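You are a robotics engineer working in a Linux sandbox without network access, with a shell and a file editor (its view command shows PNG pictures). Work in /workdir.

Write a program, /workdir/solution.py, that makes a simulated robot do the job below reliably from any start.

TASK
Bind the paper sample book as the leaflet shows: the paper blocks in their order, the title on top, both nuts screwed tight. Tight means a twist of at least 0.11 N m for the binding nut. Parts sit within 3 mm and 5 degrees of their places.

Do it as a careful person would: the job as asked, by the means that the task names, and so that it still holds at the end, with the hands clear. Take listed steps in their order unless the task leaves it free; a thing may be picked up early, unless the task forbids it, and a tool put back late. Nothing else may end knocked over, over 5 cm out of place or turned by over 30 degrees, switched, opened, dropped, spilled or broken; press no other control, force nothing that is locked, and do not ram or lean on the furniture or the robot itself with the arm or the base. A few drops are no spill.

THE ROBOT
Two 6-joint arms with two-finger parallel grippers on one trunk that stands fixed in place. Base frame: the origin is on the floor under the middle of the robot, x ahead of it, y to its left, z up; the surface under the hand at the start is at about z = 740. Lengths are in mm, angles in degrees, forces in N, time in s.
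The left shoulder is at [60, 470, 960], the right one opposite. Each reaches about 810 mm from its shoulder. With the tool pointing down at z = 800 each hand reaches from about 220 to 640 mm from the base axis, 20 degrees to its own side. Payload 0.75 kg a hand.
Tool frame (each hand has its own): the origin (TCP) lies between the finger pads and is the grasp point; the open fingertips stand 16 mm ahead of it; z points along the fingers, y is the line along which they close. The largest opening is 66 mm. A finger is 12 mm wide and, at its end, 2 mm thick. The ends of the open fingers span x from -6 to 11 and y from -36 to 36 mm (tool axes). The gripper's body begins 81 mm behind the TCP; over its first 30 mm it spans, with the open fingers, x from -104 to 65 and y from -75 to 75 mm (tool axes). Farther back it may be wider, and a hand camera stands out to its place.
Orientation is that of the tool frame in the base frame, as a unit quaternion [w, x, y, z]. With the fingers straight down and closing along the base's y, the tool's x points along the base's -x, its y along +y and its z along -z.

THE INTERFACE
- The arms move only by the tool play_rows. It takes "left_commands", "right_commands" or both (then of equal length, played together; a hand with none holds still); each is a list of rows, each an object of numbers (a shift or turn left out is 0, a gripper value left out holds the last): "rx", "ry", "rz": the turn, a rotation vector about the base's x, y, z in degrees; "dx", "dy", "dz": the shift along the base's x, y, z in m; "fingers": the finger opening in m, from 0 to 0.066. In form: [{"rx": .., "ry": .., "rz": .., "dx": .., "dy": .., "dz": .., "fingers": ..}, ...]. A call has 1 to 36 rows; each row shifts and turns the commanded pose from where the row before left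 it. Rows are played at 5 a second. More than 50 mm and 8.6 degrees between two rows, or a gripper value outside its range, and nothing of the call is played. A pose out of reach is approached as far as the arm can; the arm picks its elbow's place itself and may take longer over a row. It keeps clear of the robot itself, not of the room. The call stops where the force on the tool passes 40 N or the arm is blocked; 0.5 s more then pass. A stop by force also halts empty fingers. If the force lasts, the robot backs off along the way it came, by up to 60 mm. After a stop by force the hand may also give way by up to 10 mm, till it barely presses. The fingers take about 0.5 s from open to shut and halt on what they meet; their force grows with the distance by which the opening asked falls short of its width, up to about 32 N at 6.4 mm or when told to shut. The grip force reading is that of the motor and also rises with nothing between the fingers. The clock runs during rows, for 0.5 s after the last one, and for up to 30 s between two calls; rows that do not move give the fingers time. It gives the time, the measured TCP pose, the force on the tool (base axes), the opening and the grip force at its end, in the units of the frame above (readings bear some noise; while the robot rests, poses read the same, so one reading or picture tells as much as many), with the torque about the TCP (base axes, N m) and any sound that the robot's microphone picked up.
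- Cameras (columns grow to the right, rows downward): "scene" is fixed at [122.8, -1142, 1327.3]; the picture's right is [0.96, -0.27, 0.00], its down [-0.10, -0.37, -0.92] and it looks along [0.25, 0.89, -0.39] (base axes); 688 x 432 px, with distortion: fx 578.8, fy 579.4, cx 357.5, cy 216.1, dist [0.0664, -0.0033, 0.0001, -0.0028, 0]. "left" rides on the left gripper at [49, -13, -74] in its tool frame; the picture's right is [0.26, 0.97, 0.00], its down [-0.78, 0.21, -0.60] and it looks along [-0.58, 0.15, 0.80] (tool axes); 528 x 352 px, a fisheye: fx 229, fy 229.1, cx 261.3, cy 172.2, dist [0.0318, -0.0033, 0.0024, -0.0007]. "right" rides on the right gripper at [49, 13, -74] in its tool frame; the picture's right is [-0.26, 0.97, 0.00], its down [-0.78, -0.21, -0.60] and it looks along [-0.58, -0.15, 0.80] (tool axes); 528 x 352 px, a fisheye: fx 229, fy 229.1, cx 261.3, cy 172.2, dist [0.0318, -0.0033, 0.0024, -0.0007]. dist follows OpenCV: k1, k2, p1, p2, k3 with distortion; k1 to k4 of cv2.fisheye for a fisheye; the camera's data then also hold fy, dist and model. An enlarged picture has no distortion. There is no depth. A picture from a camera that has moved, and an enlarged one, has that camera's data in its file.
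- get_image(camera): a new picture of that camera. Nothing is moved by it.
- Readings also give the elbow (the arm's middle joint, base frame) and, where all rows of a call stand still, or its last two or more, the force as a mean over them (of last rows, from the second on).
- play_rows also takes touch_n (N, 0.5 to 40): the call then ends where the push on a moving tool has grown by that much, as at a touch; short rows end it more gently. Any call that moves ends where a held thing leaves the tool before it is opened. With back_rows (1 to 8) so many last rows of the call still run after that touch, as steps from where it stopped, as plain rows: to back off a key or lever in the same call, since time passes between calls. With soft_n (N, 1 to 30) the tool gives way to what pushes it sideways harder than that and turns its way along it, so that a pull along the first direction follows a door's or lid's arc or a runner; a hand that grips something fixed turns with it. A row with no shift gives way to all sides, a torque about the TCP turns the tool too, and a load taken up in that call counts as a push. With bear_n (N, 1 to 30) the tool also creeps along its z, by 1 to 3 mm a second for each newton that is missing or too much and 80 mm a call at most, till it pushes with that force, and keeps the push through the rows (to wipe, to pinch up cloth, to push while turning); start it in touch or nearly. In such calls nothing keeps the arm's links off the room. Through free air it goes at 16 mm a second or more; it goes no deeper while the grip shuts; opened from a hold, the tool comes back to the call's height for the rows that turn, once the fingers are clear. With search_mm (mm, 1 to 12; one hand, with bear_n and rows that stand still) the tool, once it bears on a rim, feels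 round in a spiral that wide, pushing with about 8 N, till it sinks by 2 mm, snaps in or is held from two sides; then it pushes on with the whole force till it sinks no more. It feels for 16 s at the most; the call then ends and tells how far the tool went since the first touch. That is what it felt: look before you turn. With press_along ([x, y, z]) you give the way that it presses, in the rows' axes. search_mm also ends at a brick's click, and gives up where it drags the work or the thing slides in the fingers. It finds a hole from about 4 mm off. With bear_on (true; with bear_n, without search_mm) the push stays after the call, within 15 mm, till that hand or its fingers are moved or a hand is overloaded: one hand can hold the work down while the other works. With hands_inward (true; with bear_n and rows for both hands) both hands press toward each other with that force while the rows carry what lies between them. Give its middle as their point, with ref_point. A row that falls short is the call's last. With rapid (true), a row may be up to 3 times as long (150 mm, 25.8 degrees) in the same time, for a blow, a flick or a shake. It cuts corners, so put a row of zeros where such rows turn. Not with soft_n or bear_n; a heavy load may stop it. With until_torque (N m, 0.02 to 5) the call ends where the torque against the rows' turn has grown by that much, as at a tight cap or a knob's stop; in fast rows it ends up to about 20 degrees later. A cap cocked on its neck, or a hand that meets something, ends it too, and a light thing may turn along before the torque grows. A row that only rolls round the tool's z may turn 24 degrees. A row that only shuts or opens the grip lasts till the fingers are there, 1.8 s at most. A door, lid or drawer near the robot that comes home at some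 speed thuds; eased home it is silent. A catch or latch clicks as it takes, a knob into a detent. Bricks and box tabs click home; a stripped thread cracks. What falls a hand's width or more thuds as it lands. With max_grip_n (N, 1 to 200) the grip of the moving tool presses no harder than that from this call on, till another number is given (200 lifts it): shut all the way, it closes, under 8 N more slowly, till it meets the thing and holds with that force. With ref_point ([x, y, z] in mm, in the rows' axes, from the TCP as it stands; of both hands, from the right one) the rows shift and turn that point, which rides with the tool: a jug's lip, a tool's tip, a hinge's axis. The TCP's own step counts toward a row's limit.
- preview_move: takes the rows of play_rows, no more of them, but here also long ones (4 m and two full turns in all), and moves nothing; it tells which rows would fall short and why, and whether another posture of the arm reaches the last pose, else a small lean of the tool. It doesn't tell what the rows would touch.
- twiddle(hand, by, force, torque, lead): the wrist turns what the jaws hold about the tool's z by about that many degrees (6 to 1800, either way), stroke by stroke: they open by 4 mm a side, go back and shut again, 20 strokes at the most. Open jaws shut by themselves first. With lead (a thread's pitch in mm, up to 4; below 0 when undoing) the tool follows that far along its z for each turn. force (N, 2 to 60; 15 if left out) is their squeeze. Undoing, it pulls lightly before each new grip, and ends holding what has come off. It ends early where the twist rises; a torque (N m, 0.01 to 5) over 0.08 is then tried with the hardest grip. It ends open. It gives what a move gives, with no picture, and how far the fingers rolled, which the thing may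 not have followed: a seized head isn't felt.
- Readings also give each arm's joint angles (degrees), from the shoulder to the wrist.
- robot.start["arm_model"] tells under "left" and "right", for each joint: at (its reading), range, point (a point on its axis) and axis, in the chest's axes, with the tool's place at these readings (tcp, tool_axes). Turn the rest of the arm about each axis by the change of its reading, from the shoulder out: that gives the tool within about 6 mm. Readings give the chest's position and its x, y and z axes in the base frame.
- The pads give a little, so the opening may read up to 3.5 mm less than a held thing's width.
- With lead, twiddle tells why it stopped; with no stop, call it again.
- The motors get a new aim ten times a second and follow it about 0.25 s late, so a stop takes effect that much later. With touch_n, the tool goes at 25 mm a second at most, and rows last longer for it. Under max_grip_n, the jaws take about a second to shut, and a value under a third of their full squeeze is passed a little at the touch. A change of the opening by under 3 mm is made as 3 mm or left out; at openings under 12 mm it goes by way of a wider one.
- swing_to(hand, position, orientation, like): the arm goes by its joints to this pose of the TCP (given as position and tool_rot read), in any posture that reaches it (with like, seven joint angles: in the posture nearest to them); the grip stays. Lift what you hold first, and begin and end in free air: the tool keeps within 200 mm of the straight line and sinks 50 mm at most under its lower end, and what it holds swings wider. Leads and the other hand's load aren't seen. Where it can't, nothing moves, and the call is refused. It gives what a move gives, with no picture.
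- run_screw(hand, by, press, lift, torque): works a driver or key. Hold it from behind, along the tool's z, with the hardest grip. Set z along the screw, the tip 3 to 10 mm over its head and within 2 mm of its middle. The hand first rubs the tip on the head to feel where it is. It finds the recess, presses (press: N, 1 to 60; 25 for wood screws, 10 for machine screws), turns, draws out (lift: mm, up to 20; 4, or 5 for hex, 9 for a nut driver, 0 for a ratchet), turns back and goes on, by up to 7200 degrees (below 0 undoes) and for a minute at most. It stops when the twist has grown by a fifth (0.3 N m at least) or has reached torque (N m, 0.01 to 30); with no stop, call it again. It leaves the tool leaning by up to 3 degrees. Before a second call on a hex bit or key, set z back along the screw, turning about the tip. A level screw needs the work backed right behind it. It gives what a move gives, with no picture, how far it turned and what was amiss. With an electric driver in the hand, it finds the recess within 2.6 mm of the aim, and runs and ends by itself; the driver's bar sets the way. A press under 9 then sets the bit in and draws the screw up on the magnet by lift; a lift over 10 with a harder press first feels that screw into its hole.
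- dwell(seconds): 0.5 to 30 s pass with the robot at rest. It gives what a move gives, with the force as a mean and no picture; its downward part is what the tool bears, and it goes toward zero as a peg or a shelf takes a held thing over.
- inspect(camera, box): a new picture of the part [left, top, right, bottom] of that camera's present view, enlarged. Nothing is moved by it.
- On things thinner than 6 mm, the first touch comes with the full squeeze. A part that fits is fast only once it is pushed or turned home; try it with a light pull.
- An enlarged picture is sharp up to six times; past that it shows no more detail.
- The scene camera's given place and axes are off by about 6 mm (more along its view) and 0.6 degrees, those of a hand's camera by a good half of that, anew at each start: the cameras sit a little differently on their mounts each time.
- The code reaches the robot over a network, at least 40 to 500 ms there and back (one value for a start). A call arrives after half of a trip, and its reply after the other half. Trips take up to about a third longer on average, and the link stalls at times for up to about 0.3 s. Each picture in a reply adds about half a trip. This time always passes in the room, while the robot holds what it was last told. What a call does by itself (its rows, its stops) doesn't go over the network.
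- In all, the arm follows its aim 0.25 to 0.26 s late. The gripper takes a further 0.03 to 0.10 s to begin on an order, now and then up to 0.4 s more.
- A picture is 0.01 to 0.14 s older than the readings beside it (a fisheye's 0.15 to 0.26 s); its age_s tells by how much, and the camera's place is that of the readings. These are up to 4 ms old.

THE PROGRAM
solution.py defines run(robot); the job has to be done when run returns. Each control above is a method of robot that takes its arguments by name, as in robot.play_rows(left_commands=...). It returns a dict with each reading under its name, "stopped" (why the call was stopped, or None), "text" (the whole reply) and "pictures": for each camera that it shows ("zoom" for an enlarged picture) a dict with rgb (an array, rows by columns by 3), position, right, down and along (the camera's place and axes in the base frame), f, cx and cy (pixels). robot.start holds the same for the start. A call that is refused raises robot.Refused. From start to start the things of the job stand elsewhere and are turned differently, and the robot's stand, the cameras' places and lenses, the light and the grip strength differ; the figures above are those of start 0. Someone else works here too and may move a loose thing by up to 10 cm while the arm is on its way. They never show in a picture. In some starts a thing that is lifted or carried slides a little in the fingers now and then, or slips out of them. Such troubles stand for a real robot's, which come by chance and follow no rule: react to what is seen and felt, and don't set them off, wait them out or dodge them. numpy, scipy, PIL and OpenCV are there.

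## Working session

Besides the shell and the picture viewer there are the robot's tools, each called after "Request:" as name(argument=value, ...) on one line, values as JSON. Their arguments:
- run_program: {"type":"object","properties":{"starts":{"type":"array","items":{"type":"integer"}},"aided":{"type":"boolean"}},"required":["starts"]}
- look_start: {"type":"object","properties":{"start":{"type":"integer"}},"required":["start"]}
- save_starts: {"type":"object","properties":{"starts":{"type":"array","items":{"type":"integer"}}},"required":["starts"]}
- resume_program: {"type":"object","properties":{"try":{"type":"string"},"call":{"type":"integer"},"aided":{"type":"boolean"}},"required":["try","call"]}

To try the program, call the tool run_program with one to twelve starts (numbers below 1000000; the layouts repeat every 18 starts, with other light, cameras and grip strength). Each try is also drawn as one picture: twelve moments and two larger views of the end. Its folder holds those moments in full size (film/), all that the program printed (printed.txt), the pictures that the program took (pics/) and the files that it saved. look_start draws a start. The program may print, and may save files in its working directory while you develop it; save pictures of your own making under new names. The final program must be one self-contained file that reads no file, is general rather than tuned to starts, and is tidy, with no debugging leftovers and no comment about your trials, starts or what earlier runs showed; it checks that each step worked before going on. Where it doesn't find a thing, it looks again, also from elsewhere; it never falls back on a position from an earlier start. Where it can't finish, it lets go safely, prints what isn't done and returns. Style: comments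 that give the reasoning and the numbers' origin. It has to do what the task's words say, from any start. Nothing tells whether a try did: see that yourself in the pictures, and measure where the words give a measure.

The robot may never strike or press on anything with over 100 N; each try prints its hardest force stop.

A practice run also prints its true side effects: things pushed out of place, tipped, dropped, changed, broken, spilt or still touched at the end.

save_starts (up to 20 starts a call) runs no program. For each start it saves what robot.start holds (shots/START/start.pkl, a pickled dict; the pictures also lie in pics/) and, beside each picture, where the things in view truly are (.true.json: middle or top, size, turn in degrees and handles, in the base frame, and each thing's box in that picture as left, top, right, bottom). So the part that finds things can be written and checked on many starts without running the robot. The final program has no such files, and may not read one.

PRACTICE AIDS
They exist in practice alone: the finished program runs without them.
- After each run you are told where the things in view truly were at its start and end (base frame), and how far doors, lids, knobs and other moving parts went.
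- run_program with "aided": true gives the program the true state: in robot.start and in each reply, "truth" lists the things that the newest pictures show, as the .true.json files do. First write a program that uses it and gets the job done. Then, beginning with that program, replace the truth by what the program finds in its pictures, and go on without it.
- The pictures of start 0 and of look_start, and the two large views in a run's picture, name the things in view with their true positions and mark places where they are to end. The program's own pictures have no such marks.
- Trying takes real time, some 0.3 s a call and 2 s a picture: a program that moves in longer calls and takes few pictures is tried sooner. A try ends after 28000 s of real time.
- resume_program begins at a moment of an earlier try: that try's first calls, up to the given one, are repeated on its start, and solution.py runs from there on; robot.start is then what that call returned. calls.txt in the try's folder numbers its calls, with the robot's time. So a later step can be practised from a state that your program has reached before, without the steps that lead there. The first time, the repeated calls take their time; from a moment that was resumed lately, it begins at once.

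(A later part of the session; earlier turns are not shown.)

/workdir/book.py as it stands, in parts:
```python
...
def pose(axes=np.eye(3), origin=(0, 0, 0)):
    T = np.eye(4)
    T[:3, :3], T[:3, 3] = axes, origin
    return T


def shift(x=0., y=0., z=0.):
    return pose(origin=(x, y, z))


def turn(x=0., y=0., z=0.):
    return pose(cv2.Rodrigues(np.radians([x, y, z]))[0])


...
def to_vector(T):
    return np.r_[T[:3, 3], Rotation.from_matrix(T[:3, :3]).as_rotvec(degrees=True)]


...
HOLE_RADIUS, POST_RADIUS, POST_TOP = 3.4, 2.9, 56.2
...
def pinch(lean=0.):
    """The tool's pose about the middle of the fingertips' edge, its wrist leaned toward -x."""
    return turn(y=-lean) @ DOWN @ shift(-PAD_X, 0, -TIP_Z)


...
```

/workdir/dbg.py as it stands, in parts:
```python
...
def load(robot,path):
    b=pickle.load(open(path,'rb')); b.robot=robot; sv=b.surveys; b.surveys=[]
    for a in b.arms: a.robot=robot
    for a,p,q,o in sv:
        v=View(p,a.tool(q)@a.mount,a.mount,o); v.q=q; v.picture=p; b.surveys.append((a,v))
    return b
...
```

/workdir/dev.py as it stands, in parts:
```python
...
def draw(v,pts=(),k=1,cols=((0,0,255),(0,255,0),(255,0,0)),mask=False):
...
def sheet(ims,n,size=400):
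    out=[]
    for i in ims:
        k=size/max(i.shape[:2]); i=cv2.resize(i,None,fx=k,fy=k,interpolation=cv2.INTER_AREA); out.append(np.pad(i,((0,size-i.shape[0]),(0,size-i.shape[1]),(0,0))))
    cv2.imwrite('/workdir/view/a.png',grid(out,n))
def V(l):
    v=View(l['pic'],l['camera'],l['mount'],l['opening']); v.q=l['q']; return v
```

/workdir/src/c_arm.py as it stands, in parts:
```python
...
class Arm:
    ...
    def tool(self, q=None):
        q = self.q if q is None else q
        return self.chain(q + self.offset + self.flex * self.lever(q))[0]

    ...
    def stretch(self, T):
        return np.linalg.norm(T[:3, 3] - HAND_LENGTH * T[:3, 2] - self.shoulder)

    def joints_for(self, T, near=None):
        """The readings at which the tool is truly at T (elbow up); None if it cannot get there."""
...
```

Request:
run_program(starts=[1,5,11,13])

```text
start 1: the program ran to its end; ended at 599 s after 400 calls; force stops 0; side effects: none; picture: runs/023_start1/film.png
truly, at the start (base frame, mm): back cover middle [487.0, 40.0, 768.0], turned -125.0 degrees; blue paper block middle [482.0, -239.0, 760.0], turned -90.0 degrees; green paper block middle [401.0, 361.0, 760.0], turned -92.0 degrees; yellow paper block middle [591.0, 355.0, 760.0], turned -95.0 degrees; pink paper block middle [387.0, -240.0, 760.0], turned -90.0 degrees; white paper block middle [496.0, 358.0, 760.0], turned -92.0 degrees; front cover middle [577.0, -238.0, 757.0], turned -92.0 degrees; binding nut middle [463.0, 214.0, 750.0], turned 179.0 degrees; binding nut middle [594.0, -119.0, 753.0], turned 71.0 degrees; cover board middle [472.0, -229.0, 748.0], turned -89.0 degrees; paper board middle [485.0, 348.0, 748.0], turned -92.0 degrees
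truly, at the end (base frame, mm): back cover middle [358.0, -10.0, 768.0], turned -93.0 degrees; yellow paper block middle [358.0, -9.0, 763.0], turned -93.0 degrees; white paper block middle [358.0, -9.0, 779.0], turned -93.0 degrees; front cover middle [359.0, -10.0, 784.0], turned -93.0 degrees; binding nut middle [463.0, 214.0, 750.0], turned 179.0 degrees; binding nut middle [594.0, -119.0, 753.0], turned 71.0 degrees; cover board middle [472.0, -229.0, 748.0], turned -89.0 degrees; paper board middle [485.0, 348.0, 748.0], turned -92.0 degrees
.37  -3.5  739.45  -0.13   0.   -91.81] tilt 0.1
 done call 191
green block
  pick miss [-1.31  0.09 -0.48 -0.07  0.24 -0.09]
  held change [ 0.66  1.46  0.76  0.38 -0.14 -0.02] share 1.00
  tips [-0.14 -0.6  -0.46  0.01 -0.06 -0.31] share 0.93 0.98 vis 0.59
  lower 0.6 short 6/2.8 6/0.9 5/0.8 5/0.8 6/0.7 6/0.8 6/0.3 6/0.2 4/0.4 4/0.8 1/0.9 1/0.8 1/0.9 1/1.3 1/1.0 1/1.2 1/0.8 0/0.9 -1/0.8 -5/1.2 -9/2.5 -12/2.6 -16/1.9 -17/0.3 -23/1.2 -27/1.6 -30/1.2 -33/0.3 -38/1.6 -43/1.9 -43/0.5 -44/0.4 -44/0.4 -45/0.4 -45/0.5 push 11.7 F 15.6
  gaps [ 0.45 -0.29] shares 0.91 0.99 [372.29   3.25 743.06   0.01  -0.08 -90.88] tilt 0.6
 done call 244
yellow block
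  pick miss [ 1.37  0.03  2.19 -0.25 -0.23 -0.15]
  held change [ 0.61 -1.23  1.26 -0.86 -0.12 -0.05] share 0.99
  tips [ 0.22 -0.63 -0.66  0.08 -0.08 -0.1 ] share 0.91 0.98 vis 0.75
  lower 4.9 short 5/2.5 5/0.4 4/1.5 4/1.4 4/1.3 4/0.2 4/0.2 2/0.4 0/0.5 -2/0.8 -5/1.1 -10/2.0 -14/2.1 -16/0.3 -19/0.7 -24/2.1 -29/2.8 -31/1.8 -32/0.2 -32/0.4 -32/0.3 push 9.2 F 10.5
  gaps [1.23 0.35] shares 0.93 0.93 [373.77   3.65 744.22   0.03   0.02 -91.37] tilt 0.6
 done call 280
pink block
  pick miss [-0.59 -0.55 -0.02 -0.14  0.45 -0.14]
  held change [-0.14 -0.17 -0.19  0.31 -0.05  0.01] share 1.00
  tips [ 0.14  0.34 -0.94  0.1  -0.03  0.11] share 0.94 0.94 vis 0.73
  lower 0.7 short 4/3.7 5/0.9 5/1.1 5/0.9 5/0.5 5/0.9 5/0.8 4/0.7 4/0.6 4/0.6 4/0.6 4/0.6 4/0.3 3/0.1 2/1.2 0/0.4 -1/1.5 -4/2.1 -5/2.7 -8/1.4 -15/2.4 -18/2.9 -20/1.4 -25/2.0 -28/1.5 -28/0.7 -29/0.6 push 8.1 F 9.2
  gaps [-1.43 -1.59] shares 0.95 0.91 [362.11  -3.54 741.31   0.05   0.02 -92.93] tilt 0.2
 done call 325
white block
  pick miss [0.39 1.32 0.44 0.38 0.17 0.06]
  held change [ 0.42 -0.62 -3.92  0.25  0.28 -0.26] share 1.00
  tips [-0.15 -0.94 -1.12  0.06  0.   -0.22] share 0.91 0.97 vis 0.91
  lower 0.4 short 6/3.2 6/0.7 6/0.3 7/1.0 6/1.0 6/0.9 5/0.1 5/0.1 2/0.2 1/0.2 -1/0.8 -5/0.8 -9/1.1 -13/0.4 -13/1.0 -16/1.1 -16/1.2 -21/0.5 push 4.6 F 9.7
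  gaps [1.84 1.16] shares 0.97 0.91 [372.7    2.21 741.86  -0.01  -0.02 -92.25] tilt 0.5
 done call 362
front cover
  pick miss [-0.95 -0.11 -0.97  0.08  0.02  0.14]
  held change [-1.16  1.25  1.1   2.53  0.23 -0.18] share 0.98
  tips [ 0.38  0.31 -0.82 -0.06  0.06  0.02] share 0.91 0.95 vis 0.42
  lower 0.2 short 4/1.7 5/0.9 5/0.8 5/0.2 5/0.3 5/0.3 1/0.6 1/0.7 -1/0.4 -5/1.4 -9/1.3 -12/0.5 -13/0.2 push 4.1 F 6.5
  gaps [0.01 0.54] shares 0.96 1.00 [362.51  -4.5  739.38   0.04  -0.04 -92.76] tilt 0.4
 done call 400

start 5: the program ran to its end; ended at 486 s after 248 calls; force stops 0; side effects: none; picture: runs/023_start5/film.png
truly, at the start (base frame, mm): back cover middle [599.0, -39.0, 768.0], turned -14.0 degrees; blue paper block middle [540.0, -305.0, 760.0], turned -91.0 degrees; green paper block middle [443.0, 304.0, 760.0], turned -94.0 degrees; yellow paper block middle [633.0, 293.0, 760.0], turned -97.0 degrees; pink paper block middle [445.0, -305.0, 760.0], turned -91.0 degrees; white paper block middle [538.0, 299.0, 760.0], turned -93.0 degrees; front cover middle [635.0, -306.0, 757.0], turned -93.0 degrees; binding nut middle [469.0, 399.0, 753.0], turned -100.0 degrees; binding nut middle [442.0, -191.0, 753.0], turned -158.0 degrees; cover board middle [530.0, -295.0, 748.0], turned -90.0 degrees; paper board middle [528.0, 289.0, 748.0], turned -93.0 degrees
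truly, at the end (base frame, mm): back cover middle [420.0, -5.0, 768.0], turned -84.0 degrees; blue paper block middle [429.0, -3.0, 772.0], turned -87.0 degrees; green paper block middle [421.0, -4.0, 772.0], turned -87.0 degrees; yellow paper block middle [633.0, 293.0, 760.0], turned -97.0 degrees; pink paper block middle [445.0, -305.0, 760.0], turned -91.0 degrees; white paper block middle [538.0, 299.0, 760.0], turned -93.0 degrees; front cover middle [635.0, -306.0, 757.0], turned -93.0 degrees; binding nut middle [469.0, 399.0, 753.0], turned -100.0 degrees; binding nut middle [442.0, -191.0, 753.0], turned -158.0 degrees; cover board middle [530.0, -295.0, 748.0], turned -90.0 degrees; paper board middle [528.0, 289.0, 748.0], turned -93.0 degrees
.44 -0.18]
  held change [ 0.33  1.16 -0.01  0.52  0.05 -0.38] share 1.00
  tips [-1.36 -0.13  0.21 -0.1   0.01  0.3 ] share 0.95 0.97 vis 0.67
  lower 3.9 short 7/0.6 6/0.6 7/0.2 5/0.1 2/0.3 -1/1.3 -2/0.6 -5/2.0 -8/2.6 -10/1.2 -12/1.2 -18/2.2 -22/2.1 -28/2.5 -29/1.1 -32/1.0 -37/1.4 -40/2.5 -43/2.4 -46/1.8 -48/1.5 -49/0.8 -49/0.8 -49/1.1 push 10.5 F 11.1
  gaps [0.49 0.75] shares 0.93 0.97 [436.37   6.53 741.44   0.01   0.09 -89.32] tilt 0.3
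 done call 137
green block
  pick miss [ 0.3   0.17 -0.14  0.08 -0.04 -0.08]
  held change [-0.26 -0.    0.19 -0.77 -0.06  0.09] share 1.00
  tips [ 0.24 -0.23 -0.26 -0.01 -0.07 -0.2 ] share 0.90 0.96 vis 0.89
  lower 2.4 short 6/2.1 5/0.8 6/0.8 6/1.6 6/0.8 6/0.8 6/0.7 6/0.7 5/1.7 6/0.6 6/0.5 6/0.4 5/0.2 5/0.8 3/0.3 -0/0.8 -0/0.6 -2/0.4 -5/0.9 -10/1.4 -13/1.1 -16/0.7 -19/0.3 -24/0.7 -27/0.4 -29/0.8 -32/0.8 -38/2.6 -42/1.1 -42/0.3 -42/1.1 -43/1.3 push 8.5 F 9.9
  gaps [-0.58 -0.09] shares 0.94 0.81 [419.97  -0.36 738.79   0.06  -0.01 -88.74] tilt 0.5
  pick miss [-0.46  0.97 -1.4   0.53 -0.07  0.08]
  held change [-0.05  0.73  0.46  0.17 -0.09  0.1 ] share 1.00
  tips [-0.15 -0.96  1.3   0.02  0.03  0.32] share 0.24 0.19 vis 0.88
  tips [ 0. -7.  0.  0.  0.  0.] share 0.00 0.00 vis 0.00
  tips [-0.61  5.61  0.03 -0.01  0.    0.35] share 0.09 0.00 vis 1.00
  tips [-4.79 -4.72 -0.46  0.13  0.02 -1.84] share 0.42 0.62 vis 0.33
  tips [-7. -7.  0.  0.  0.  0.] share 0.00 0.00 vis 0.00
  tips [-6.99  4.08 -0.12  0.01 -0.01  1.41] share 0.11 0.03 vis 0.81
  tips [ 7.55 -2.45  0.31  0.    0.03 -0.11] share 0.26 0.33 vis 0.75
  tips [ 7. -7.  0.  0.  0.  0.] share 0.00 0.00 vis 0.00
  tips [ 7.17  5.61  0.42  0.02  0.03 -0.3 ] share 0.08 0.04 vis 0.76
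   [stopped 207 play_rows: stopped in row 14 (left hand): the held thing left the tool; the commanded pose is now the measured one]
  the green block has slipped out of the left hand
Traceback (most recent call last):
  File "solution.py", line 22, in run
    b.add_layer(p); save(b,p.name.split()[0]); print(' done',calls())
    ~~~~~~~~~~~^^^
  File "/workdir/book.py", line 1031, in add_layer
    self.find(part, len(self.surveys), 12)
    ~~~~~~~~~^^^^^^^^^^^^^^^^^^^^^^^^^^^^^
  File "/workdir/book.py", line 755, in find
    part.pose = self.search(part, recognise, since)
                ~~~~~~~~~~~^^^^^^^^^^^^^^^^^^^^^^^^
  File "/workdir/book.py", line 747, in search
    raise Trouble(f'the {thing.name} is nowhere to be seen')
book.Trouble: the green block is nowhere to be seen

start 11: the program ran to its end; ended at 552 s after 347 calls; force stops 0; side effects: none; picture: runs/023_start11/film.png
truly, at the start (base frame, mm): back cover middle [544.0, 170.0, 768.0], turned 121.0 degrees; blue paper block middle [547.0, -208.0, 760.0], turned -86.0 degrees; green paper block middle [432.0, 447.0, 760.0], turned -91.0 degrees; yellow paper block middle [622.0, 446.0, 760.0], turned -94.0 degrees; pink paper block middle [452.0, -217.0, 760.0], turned -86.0 degrees; white paper block middle [527.0, 446.0, 760.0], turned -90.0 degrees; front cover middle [642.0, -199.0, 757.0], turned -88.0 degrees; binding nut middle [638.0, 325.0, 753.0], turned -2.0 degrees; binding nut middle [544.0, -91.0, 753.0], turned 151.0 degrees; paper board middle [517.0, 436.0, 748.0], turned -90.0 degrees; cover board middle [536.0, -199.0, 748.0], turned -85.0 degrees
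truly, at the end (base frame, mm): back cover middle [411.0, 12.0, 768.0], turned -89.0 degrees; blue paper block middle [411.0, 11.0, 747.0], turned -89.0 degrees; green paper block middle [411.0, 12.0, 755.0], turned -90.0 degrees; yellow paper block middle [411.0, 12.0, 763.0], turned -89.0 degrees; pink paper block middle [411.0, 12.0, 771.0], turned -89.0 degrees; white paper block middle [412.0, 12.0, 779.0], turned -89.0 degrees; front cover middle [642.0, -199.0, 757.0], turned -88.0 degrees; binding nut middle [638.0, 325.0, 753.0], turned -2.0 degrees; binding nut middle [544.0, -91.0, 753.0], turned 151.0 degrees; cover board middle [536.0, -199.0, 748.0], turned -85.0 degrees; sample book leaflet middle [845.0, 17.0, 873.0], turned -95.0 degrees
.24 0.18 vis 0.70
  tips [-7.13  0.11  0.02  0.01 -0.    0.21] share 0.57 0.13 vis 0.17
  tips [-7. -7.  0.  0.  0.  0.] share 0.00 0.00 vis 0.00
  tips [-4.78  3.45 -0.44 -0.03  0.03  2.86] share 0.25 0.20 vis 0.73
  tips [ 8.27  1.59 -0.38 -0.04  0.01 -0.01] share 0.62 0.47 vis 0.34
  tips [ 7. -7.  0.  0.  0.  0.] share 0.00 0.00 vis 0.00
  tips [ 7.93  5.56 -0.59  0.02  0.   -0.17] share 0.06 0.08 vis 0.90
  pick miss [ 0.07 -1.04  2.    0.04 -0.02  0.19]
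  held change [ 0.1  -0.06 -0.23  1.16 -0.3  -0.04] share 1.00
  tips [-0.06  0.12 -0.79  0.05  0.12 -0.05] share 0.92 0.95 vis 0.75
  lower 4.6 short 8/1.9 8/0.7 8/0.8 7/0.4 6/0.7 6/0.6 2/0.3 1/0.4 -4/1.4 -7/1.7 -7/0.3 -11/1.2 -14/0.6 -20/1.8 -24/2.4 -29/2.4 -32/1.9 -32/0.4 -33/0.6 push 8.2 F 7.0
  gaps [0.91 0.18] shares 0.93 0.91 [412.81  17.2  741.07   0.01   0.05 -88.78] tilt 0.5
 done call 256
pink block
  pick miss [ 0.99  0.36  1.39  0.18 -0.22 -0.02]
  held change [ 0.    0.16 -2.52  0.06  0.04  0.11] share 1.00
  tips [-0.73 -0.13 -1.    0.02 -0.09  0.27] share 0.81 0.94 vis 0.77
  lower 3.2 short 5/4.1 6/0.2 6/0.5 6/0.5 5/1.2 2/0.6 -0/0.8 -1/0.9 -4/0.2 -8/1.5 -9/0.4 -13/0.6 -16/0.5 -19/0.2 -25/1.0 -26/0.3 -26/0.7 -26/0.8 -26/1.0 -26/1.0 push 10.8 F 14.3
  gaps [-1.4  -1.42] shares 0.97 0.88 [427.3    2.09 742.89   0.01  -0.   -91.26] tilt 0.1
 done call 295
white block
  pick miss [-0.96 -0.93  0.45  0.15  0.13 -0.17]
  held change [-0.22  0.84 -2.81  0.67  0.61  0.06] share 1.00
  tips [ 0.31  0.1  -0.71 -0.05  0.06 -0.11] share 0.94 0.94 vis 0.75
  lower 20.7 short 3/2.1 3/0.4 3/0.2 2/0.6 0/0.6 0/1.2 -0/0.8 -0/0.9 push 6.2 F 7.4
  held change [-0.04 -0.02  0.03  0.01  0.25  0.  ] share 1.00
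  tips [ 0.04  0.   -0.02  0.05 -0.   -0.01] share 0.93 0.93 vis 0.76
  lower 4.3 short 6/3.9 6/0.8 6/0.4 5/0.7 5/0.6 5/0.6 5/0.8 5/0.5 5/0.8 5/0.7 4/0.7 4/0.5 0/1.3 -1/1.3 -3/1.3 -4/0.6 -6/0.4 -9/0.3 -13/1.2 -15/0.4 -17/0.3 -17/0.5 push 9.7 F 9.8
  gaps [0.18 0.05] shares 0.94 0.85 [412.91  17.06 740.92  -0.02  -0.   -88.36] tilt 0.1
 done call 347
front cover
Traceback (most recent call last):
  File "solution.py", line 22, in run
    b.add_layer(p); save(b,p.name.split()[0]); print(' done',calls())
    ~~~~~~~~~~~^^^
  File "/workdir/book.py", line 1011, in add_layer
    self.check_book(self.plan_grip(part)[0])
                    ~~~~~~~~~~~~~~^^^^^^
  File "/workdir/book.py", line 908, in plan_grip
    raise Trouble(f'the {part.name} is out of reach')
book.Trouble: the front cover is out of reach

start 13: the program ran to its end; ended at 289 s after 149 calls; force stops 0; side effects: none; picture: runs/023_start13/film.png
truly, at the start (base frame, mm): back cover middle [489.0, 122.0, 768.0], turned 100.0 degrees; blue paper block middle [456.0, -171.0, 760.0], turned -90.0 degrees; green paper block middle [359.0, 436.0, 760.0], turned -92.0 degrees; yellow paper block middle [549.0, 431.0, 760.0], turned -95.0 degrees; pink paper block middle [361.0, -173.0, 760.0], turned -90.0 degrees; white paper block middle [454.0, 434.0, 760.0], turned -92.0 degrees; front cover middle [551.0, -169.0, 757.0], turned -92.0 degrees; binding nut middle [535.0, 270.0, 745.0], turned -55.0 degrees; binding nut middle [302.0, -223.0, 753.0], turned 16.0 degrees; paper board middle [444.0, 424.0, 748.0], turned -92.0 degrees; cover board middle [445.0, -161.0, 748.0], turned -89.0 degrees; sample book leaflet middle [741.0, 166.0, 873.0], turned -99.0 degrees
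truly, at the end (base frame, mm): back cover middle [330.0, 43.0, 768.0], turned -89.0 degrees; blue paper block middle [330.0, 43.0, 784.0], turned -89.0 degrees; green paper block middle [359.0, 436.0, 760.0], turned -92.0 degrees; yellow paper block middle [549.0, 431.0, 760.0], turned -95.0 degrees; pink paper block middle [361.0, -173.0, 760.0], turned -90.0 degrees; white paper block middle [454.0, 434.0, 760.0], turned -92.0 degrees; front cover middle [551.0, -169.0, 757.0], turned -92.0 degrees; binding nut middle [535.0, 270.0, 745.0], turned -55.0 degrees; binding nut middle [302.0, -223.0, 753.0], turned 16.0 degrees; paper board middle [444.0, 424.0, 748.0], turned -92.0 degrees; cover board middle [445.0, -161.0, 748.0], turned -89.0 degrees
cal call 46
site [330.  45. 740.   0.   0. -90.]
placed [328.84  42.15 736.9    0.55   0.52 -88.88] call 72
blue block
  pick miss [ 1.54  1.38  1.82  0.26 -0.17  0.05]
  held change [ 0.23 -1.48 -0.44 -0.1  -0.08  0.07] share 1.00
  tips [-0.37  0.37  0.67 -0.05 -0.11 -0.1 ] share 0.91 0.97 vis 0.82
  lower 39.8 short 6/3.2 6/0.6 6/0.5 5/0.6 7/0.5 5/0.6 4/0.5 1/0.5 0/0.7 -4/1.6 -7/2.4 -11/1.2 -13/0.8 -13/0.9 -13/1.1 -13/1.3 push 9.4 F 12.0
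Traceback (most recent call last):
  File "solution.py", line 22, in run
    b.add_layer(p); save(b,p.name.split()[0]); print(' done',calls())
    ~~~~~~~~~~~^^^
  File "/workdir/book.py", line 1011, in add_layer
    self.check_book(self.plan_grip(part)[0])
    ~~~~~~~~~~~~~~~^^^^^^^^^^^^^^^^^^^^^^^^^
  File "/workdir/book.py", line 973, in check_book
    if not self.locate(self.book, arm):
           ~~~~~~~~~~~^^^^^^^^^^^^^^^^
  File "/workdir/book.py", line 830, in locate
    self.find(thing, len(self.surveys), level)
    ~~~~~~~~~^^^^^^^^^^^^^^^^^^^^^^^^^^^^^^^^^
  File "/workdir/book.py", line 755, in find
    part.pose = self.search(part, recognise, since)
                ~~~~~~~~~~~^^^^^^^^^^^^^^^^^^^^^^^^
  File "/workdir/book.py", line 747, in search
    raise Trouble(f'the {thing.name} is nowhere to be seen')
book.Trouble: the book is nowhere to be seen
```

```bash
cd /workdir && cat > d17.py <<'EOF'
from dev import *
D=pickle.load(open('runs/023_start13/log.pkl','rb')); L=D['log']; b=pickle.load(open('runs/023_start13/site.pkl','rb'))
ks=[k for k,l in enumerate(L) if l['tag']=='blue block'][:6]
sheet([draw(V(L[k]),mask=True) for k in ks],3,450)
a=b.arms[1]
for p in [p for p in D['play'] if p['tag']=='blue block' and p['side']=='right'][14:28]: print(p['n'],to_vector(a.tool(p['q'])),'lag',p['q']-p['qc'],p['F'],p['M'])
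EOF
OMP_NUM_THREADS=1 timeout 100 python d17.py; grep -n -A12 "yellow block" runs/023_start11/printed.txt | cut -c1-140 | head -8; head -16 runs/023_start1/printed.txt | cut -c1-200
```

```text
1 [ 322.29   40.86  812.86 -120.15 -123.51  -11.36] lag [-0.02  0.58  0.77  0.21  0.15 -0.37] [-2.2, -3.9, 0.0] [0.04, -0.05, 0.0]
1 [ 322.4    39.71  811.15 -120.87 -123.33  -10.59] lag [-0.02  0.67  0.39 -0.04  0.26  0.13] [0.5, -1.9, 0.6] [-0.05, 0.02, 0.0]
1 [ 321.75   39.54  810.06 -120.29 -123.64  -10.52] lag [-0.05  0.42  0.62  0.1  -0.27 -0.21] [-0.6, -0.1, 0.8] [0.02, -0.05, 0.03]
1 [ 321.34   38.8   806.96 -120.42 -123.67  -10.05] lag [-0.05  0.48  0.61  0.11  0.06 -0.29] [-1.6, -2.8, 0.1] [-0.03, -0.03, 0.03]
1 [ 321.52   39.56  806.37 -120.25 -123.62  -10.45] lag [-0.05  0.25  0.75  0.2  -0.34 -0.4 ] [-0.4, 1.2, 0.6] [-0.09, 0.03, 0.03]
1 [ 321.05   38.05  802.54 -120.43 -123.86   -9.76] lag [-0.04  0.36  0.76  0.13 -0.26 -0.45] [-0.7, -2.6, 0.2] [0.04, 0.02, 0.01]
1 [ 320.97   37.6   799.12 -120.83 -123.55   -9.39] lag [-0.05  0.49  0.69  0.07  0.35 -0.09] [-2.4, -3.6, 0.4] [-0.05, 0.06, 0.01]
1 [ 321.8    38.49  795.73 -120.87 -123.45   -9.82] lag [-0.06  0.46  0.7  -0.06 -0.02  0.2 ] [-1.6, -2.8, 0.8] [-0.03, -0.03, -0.01]
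1 [ 322.1    38.86  793.27 -120.88 -123.41   -9.95] lag [-0.07  0.33  0.69 -0.16 -0.07  0.26] [-0.9, -1.4, 2.9] [-0.1, -0.03, 0.02]
1 [ 322.76   39.76  793.28 -120.56 -123.4   -10.34] lag [-0.13 -0.04  0.67  0.   -0.22 -0.03] [-2.0, -4.5, 6.6] [-0.18, -0.18, -0.1]
1 [ 322.85   40.    793.12 -120.56 -123.37  -10.23] lag [-0.15 -0.32  0.48 -0.17 -0.31  0.09] [-0.8, -2.0, 8.1] [-0.2, -0.07, -0.02]
1 [ 322.97   40.14  793.   -120.56 -123.37  -10.22] lag [-0.15 -0.66  0.4  -0.19 -0.53  0.09] [-1.5, -3.2, 12.0] [-0.19, -0.14, -0.04]
6 [ 321.53   40.53  851.63 -120.45 -123.33  -10.31] lag [ 0.06  1.97  1.4   0.25 -0.49 -0.36] [1.0, 0.6, -1.8] [0.09, -0.02, 0.0]
5 [ 310.6    31.02  865.28 -125.65 -128.73   -0.05] lag [-0.22  0.46  0.7   0.17 -0.11 -0.25] [-2.6, -4.7, -1.1] [0.08, -0.01, -0.01]
18:yellow block
19-  pick miss [-1.93 -1.19 -1.08  0.1   0.22 -0.13]
20-  held change [-0.15  2.68  0.55  2.27 -0.22  0.19] share 1.00
21-  tips [ 0.46  0.38 -0.1  -0.03 -0.02  0.4 ] share 0.91 1.12 vis 0.18
22-  tips [-0. -7.  0.  0.  0.  0.] share 0.00 0.00 vis 0.00
23-  tips [-0.3   3.73  0.46  0.06 -0.03  1.  ] share 0.24 0.18 vis 0.70
24-  tips [-7.13  0.11  0.02  0.01 -0.    0.21] share 0.57 0.13 vis 0.17
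25-  tips [-7. -7.  0.  0.  0.  0.] share 0.00 0.00 vis 0.00
cal call 68
site [370.   0. 740.   0.   0. -90.]
placed [370.01  -2.25 742.86  -0.18   0.16 -89.7 ] call 93
blue block
  pick miss [-2.24  0.68 -1.76  0.09  0.41  0.09]
  held change [ 0.03  1.92  0.66  1.04 -0.05 -0.11] share 1.00
  tips [-0.02 -0.33 -0.8  -0.03  0.07 -0.65] share 0.91 0.98 vis 0.47
  lower 39.8 short 7/1.9 7/1.4 8/0.7 7/0.9 7/0.9 7/0.8 7/1.1 7/0.5 7/0.2 7/0.2 6/0.5 4/0.7 1/0.3 0/1.0 -3/1.3 -6/2.0 -10/1.4 -13/1.0 -14/0.4 -13/0.7 -13/0.7 push 9.9 F 11.4
  pick miss [0.53 0.83 0.68 0.33 0.01 0.2 ]
  held change [-0.69 -0.39  0.2   0.2   0.07  0.03] share 1.00
  tips [-0.72  1.15  0.06 -0.04  0.11 -0.17] share 0.93 0.97 vis 0.80
  lower 1.8 short 6/2.9 6/0.2 6/1.1 6/1.1 6/0.9 6/0.8 6/0.8 6/0.7 6/1.0 5/0.8 5/0.8 5/0.8 5/0.6 5/0.6 5/0.6 5/0.8 5/0.9 5/0.8 4/0.1 2/0.8 1/0.5 -1/1.0 -4/1.4 -6/2.3 -8/0.4 -12/1.5 -16/2.4 -21/2.9 -24/
  gaps [0.79 0.81] shares 0.94 0.98 [365.37  -3.5  739.45  -0.13   0.   -91.81] tilt 0.1
 done call 191
green block
  pick miss [-1.31  0.09 -0.48 -0.07  0.24 -0.09]
```

View /workdir/view/a.png

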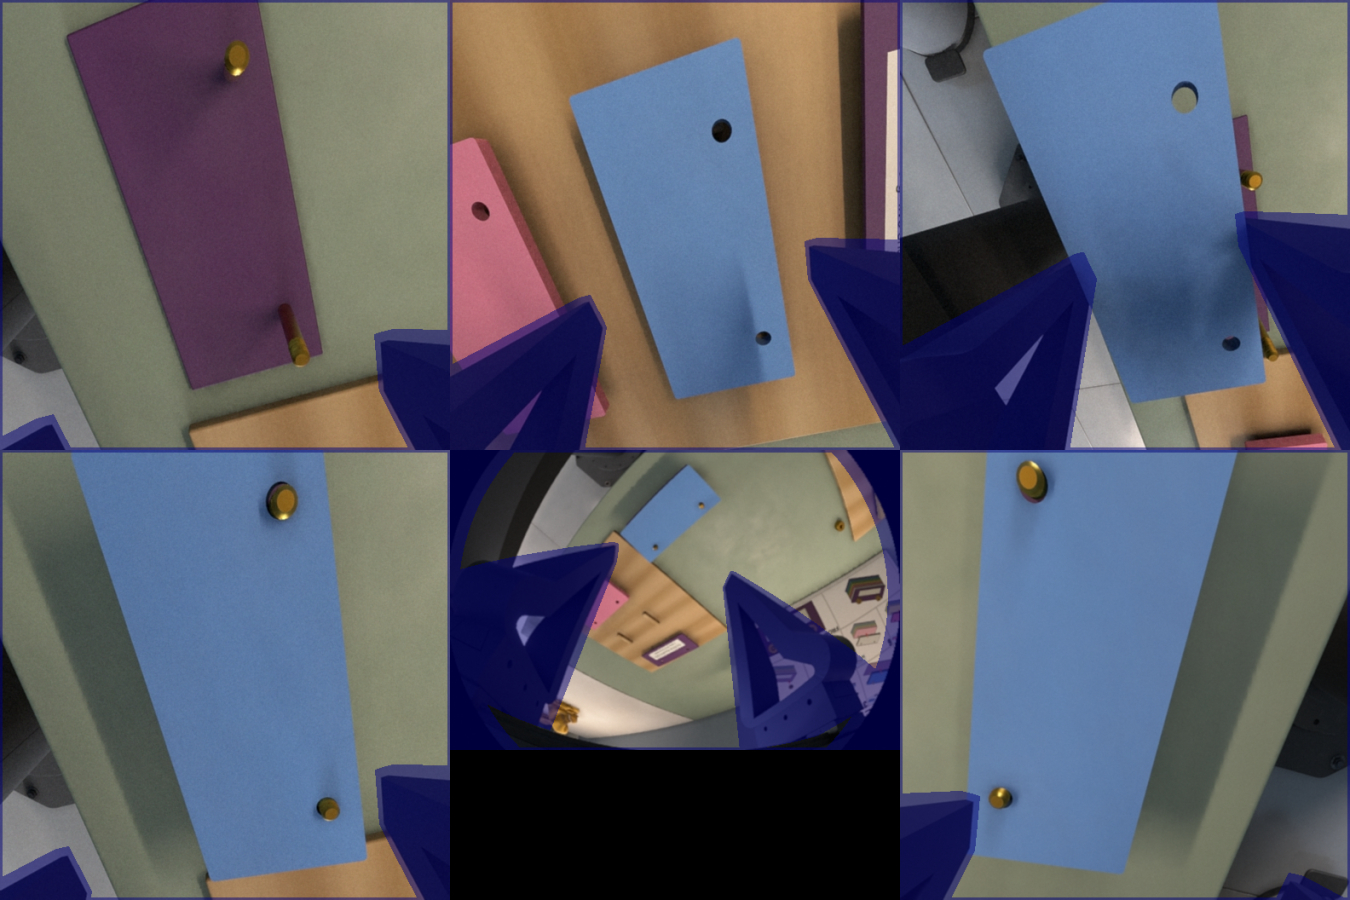

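```bash
cd /workdir && cat > d18.py <<'EOF'
from dev import *
b=pickle.load(open('runs/023_start11/white.pkl','rb')); part=b.layers[5]; arm=b.arms[1]
print(to_vector(part.pose),arm.limits.T)
over=shift(z=POST_TOP)@b.book.pose
for lean,along,roll in [(25,15,3),(28,30,5),(32,35,6),(35,40,6)]:
    grip=shift(z=-3.5)@turn(x=roll)@turn(z=90-90*arm.sign)@shift(x=-along)@pinch(lean)
    print(arm.stretch(part.pose@grip),arm.joints_for(part.pose@grip),arm.joints_for(over@grip))
EOF
OMP_NUM_THREADS=1 timeout 100 python d18.py
```

```text
[ 654.28 -217.4   755.93    0.      0.    -89.55] [[-175. -104.    2. -175. -105. -175.]
 [ 175.   70.  178.  175.  126.  175.]]
602.4055288811921 None [ 47.47  43.64  75.84  27.53  44.12 120.68]
591.1284755298745 None [ 45.96  40.42  83.4   33.44  37.79 112.66]
585.8419471389482 [ 9.83 66.69 40.92 38.9  66.71 84.94] [ 44.62  39.08  87.92  42.98  33.66 102.12]
584.6791726358408 [ 8.43 66.89 41.77 42.53 66.96 81.7 ] [43.28 38.44 90.71 51.56 32.33 92.92]
```

```bash
cd /workdir; ls; wc -l src/*.py; cat solution.py; cat dbg.py; cat build.py
```

```text
__pycache__
an1.py
an10.py
an11.py
an12.py
an13.py
an14.py
an2.py
an3.py
an4.py
an5.py
an6.py
an7.py
an8.py
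an9.py
book.py
build.py
col.py
d1.py
d10.py
d11.py
d12.py
d13.py
d14.py
d15.py
d16.py
d17.py
d18.py
d2.py
d3.py
d4.py
d5.py
d6.py
d7.py
d8.py
d9.py
dbg.py
dev.py
kin.py
mont.py
mounts.pkl
obs.pkl
pics
plot.py
runs
shots
solution.py
src
start0
t.py
view
vis.py
   74 src/a_geom.py
  163 src/b_view.py
  281 src/c_arm.py
  126 src/d_parts.py
  142 src/e_bench.py
  246 src/f_bind.py
 1032 total
import sys,traceback; sys.path.insert(0,'/workdir')
from dbg import *
RES=''
def run(robot):
  try:
    robot=Count(robot)
    if RES:
        b=load(robot,RES)
        for a in b.arms: a.read(robot.start)
        if not hasattr(b,'site'): b.site=b.book.pose; b.book.seen_by=None
    else:
        b=Binder(robot)
        for a in b.arms: a.anchor(); b.park(a)
        for p in b.layers+[b.book]: b.find(p)
        for a in b.arms: b.calibrate(a)
        save(b,'cal'); print('cal',calls())
    if not RES or 'cal' in RES:
        b.choose_site(); print('site',to_vector(b.site))
        b.place_book(); save(b,'site'); print('placed',to_vector(b.book.pose),calls())
    for p in b.layers[b.book.layers:]:
        TAG[0]=p.name; print(p.name)
        b.add_layer(p); save(b,p.name.split()[0]); print(' done',calls())
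  except Exception: traceback.print_exc(file=sys.stdout)
  finally: dump()
import pickle,sys,importlib
sys.path.insert(0,'/workdir')
import book; importlib.reload(book)
from book import *
np.set_printoptions(precision=2,suppress=True,linewidth=200)
LOG=[]
_look=Arm.look
def look(self,*a,**k):
    v=_look(self,*a,**k)
    LOG.append(dict(side=self.side,q=v.q,pic=v.picture,opening=self.opening,camera=v.camera,mount=self.mount,tag=TAG[0],t=self.reply['t'])); return v
TAG=['']
Arm.look=look
PLAY=[]
_play=Arm.play
def play(self,c,*a,**k):
    q0=self.q.copy(); r=_play(self,c,*a,**k)
    PLAY.append(dict(side=self.side,q0=q0,q=self.q.copy(),qc=c[-1].copy(),n=len(c),tag=TAG[0],stopped=r,F=self.reply[self.side+'_wrist_force'],M=self.reply[self.side+'_wrist_torque'],t=self.reply['t'])); return r
Arm.play=play
def save(b,name):
    rs=(b.robot,b.surveys); b.robot=None; sv=[(a,v.picture if hasattr(v,'picture') else a.lens,v.q,66) for a,v in b.surveys]; b.surveys=sv
    for a in b.arms: a.robot=None
    ex={k:b.__dict__.pop(k) for k in('mount_fit','sightings') if k in b.__dict__}
    pickle.dump(b,open(name+'.pkl','wb'))
    b.robot,b.surveys=rs
    for a in b.arms: a.robot=b.robot
def load(robot,path):
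    b=pickle.load(open(path,'rb')); b.robot=robot; sv=b.surveys; b.surveys=[]
    for a in b.arms: a.robot=robot
    for a,p,q,o in sv:
        v=View(p,a.tool(q)@a.mount,a.mount,o); v.q=q; v.picture=p; b.surveys.append((a,v))
    return b
def dump(**k): pickle.dump(dict(log=LOG,play=PLAY,**k),open('log.pkl','wb'))
N=[0]
class Count:
    def __init__(s,r): s.r=r; s.start=r.start
    def __getattr__(s,k):
        f=getattr(s.r,k)
        def g(*a,**kw):
            N[0]+=1; out=f(*a,**kw)
            if out.get('stopped'): print('   [stopped %d %s: %s]'%(N[0],k,out['stopped']))
            if 'sound' in out['text'].lower() or 'heard' in out['text'].lower(): print('   [%d %s]'%(N[0],[l for l in out['text'].split('\n') if 'sound' in l.lower() or 'heard' in l.lower()]))
            return out
        return g
def calls(): return 'call %d'%N[0]
import glob,sys
src=''.join(open(f).read() for f in sorted(glob.glob('/workdir/src/[a-z]_*.py')))
open('/workdir/book.py','w').write(src)
```

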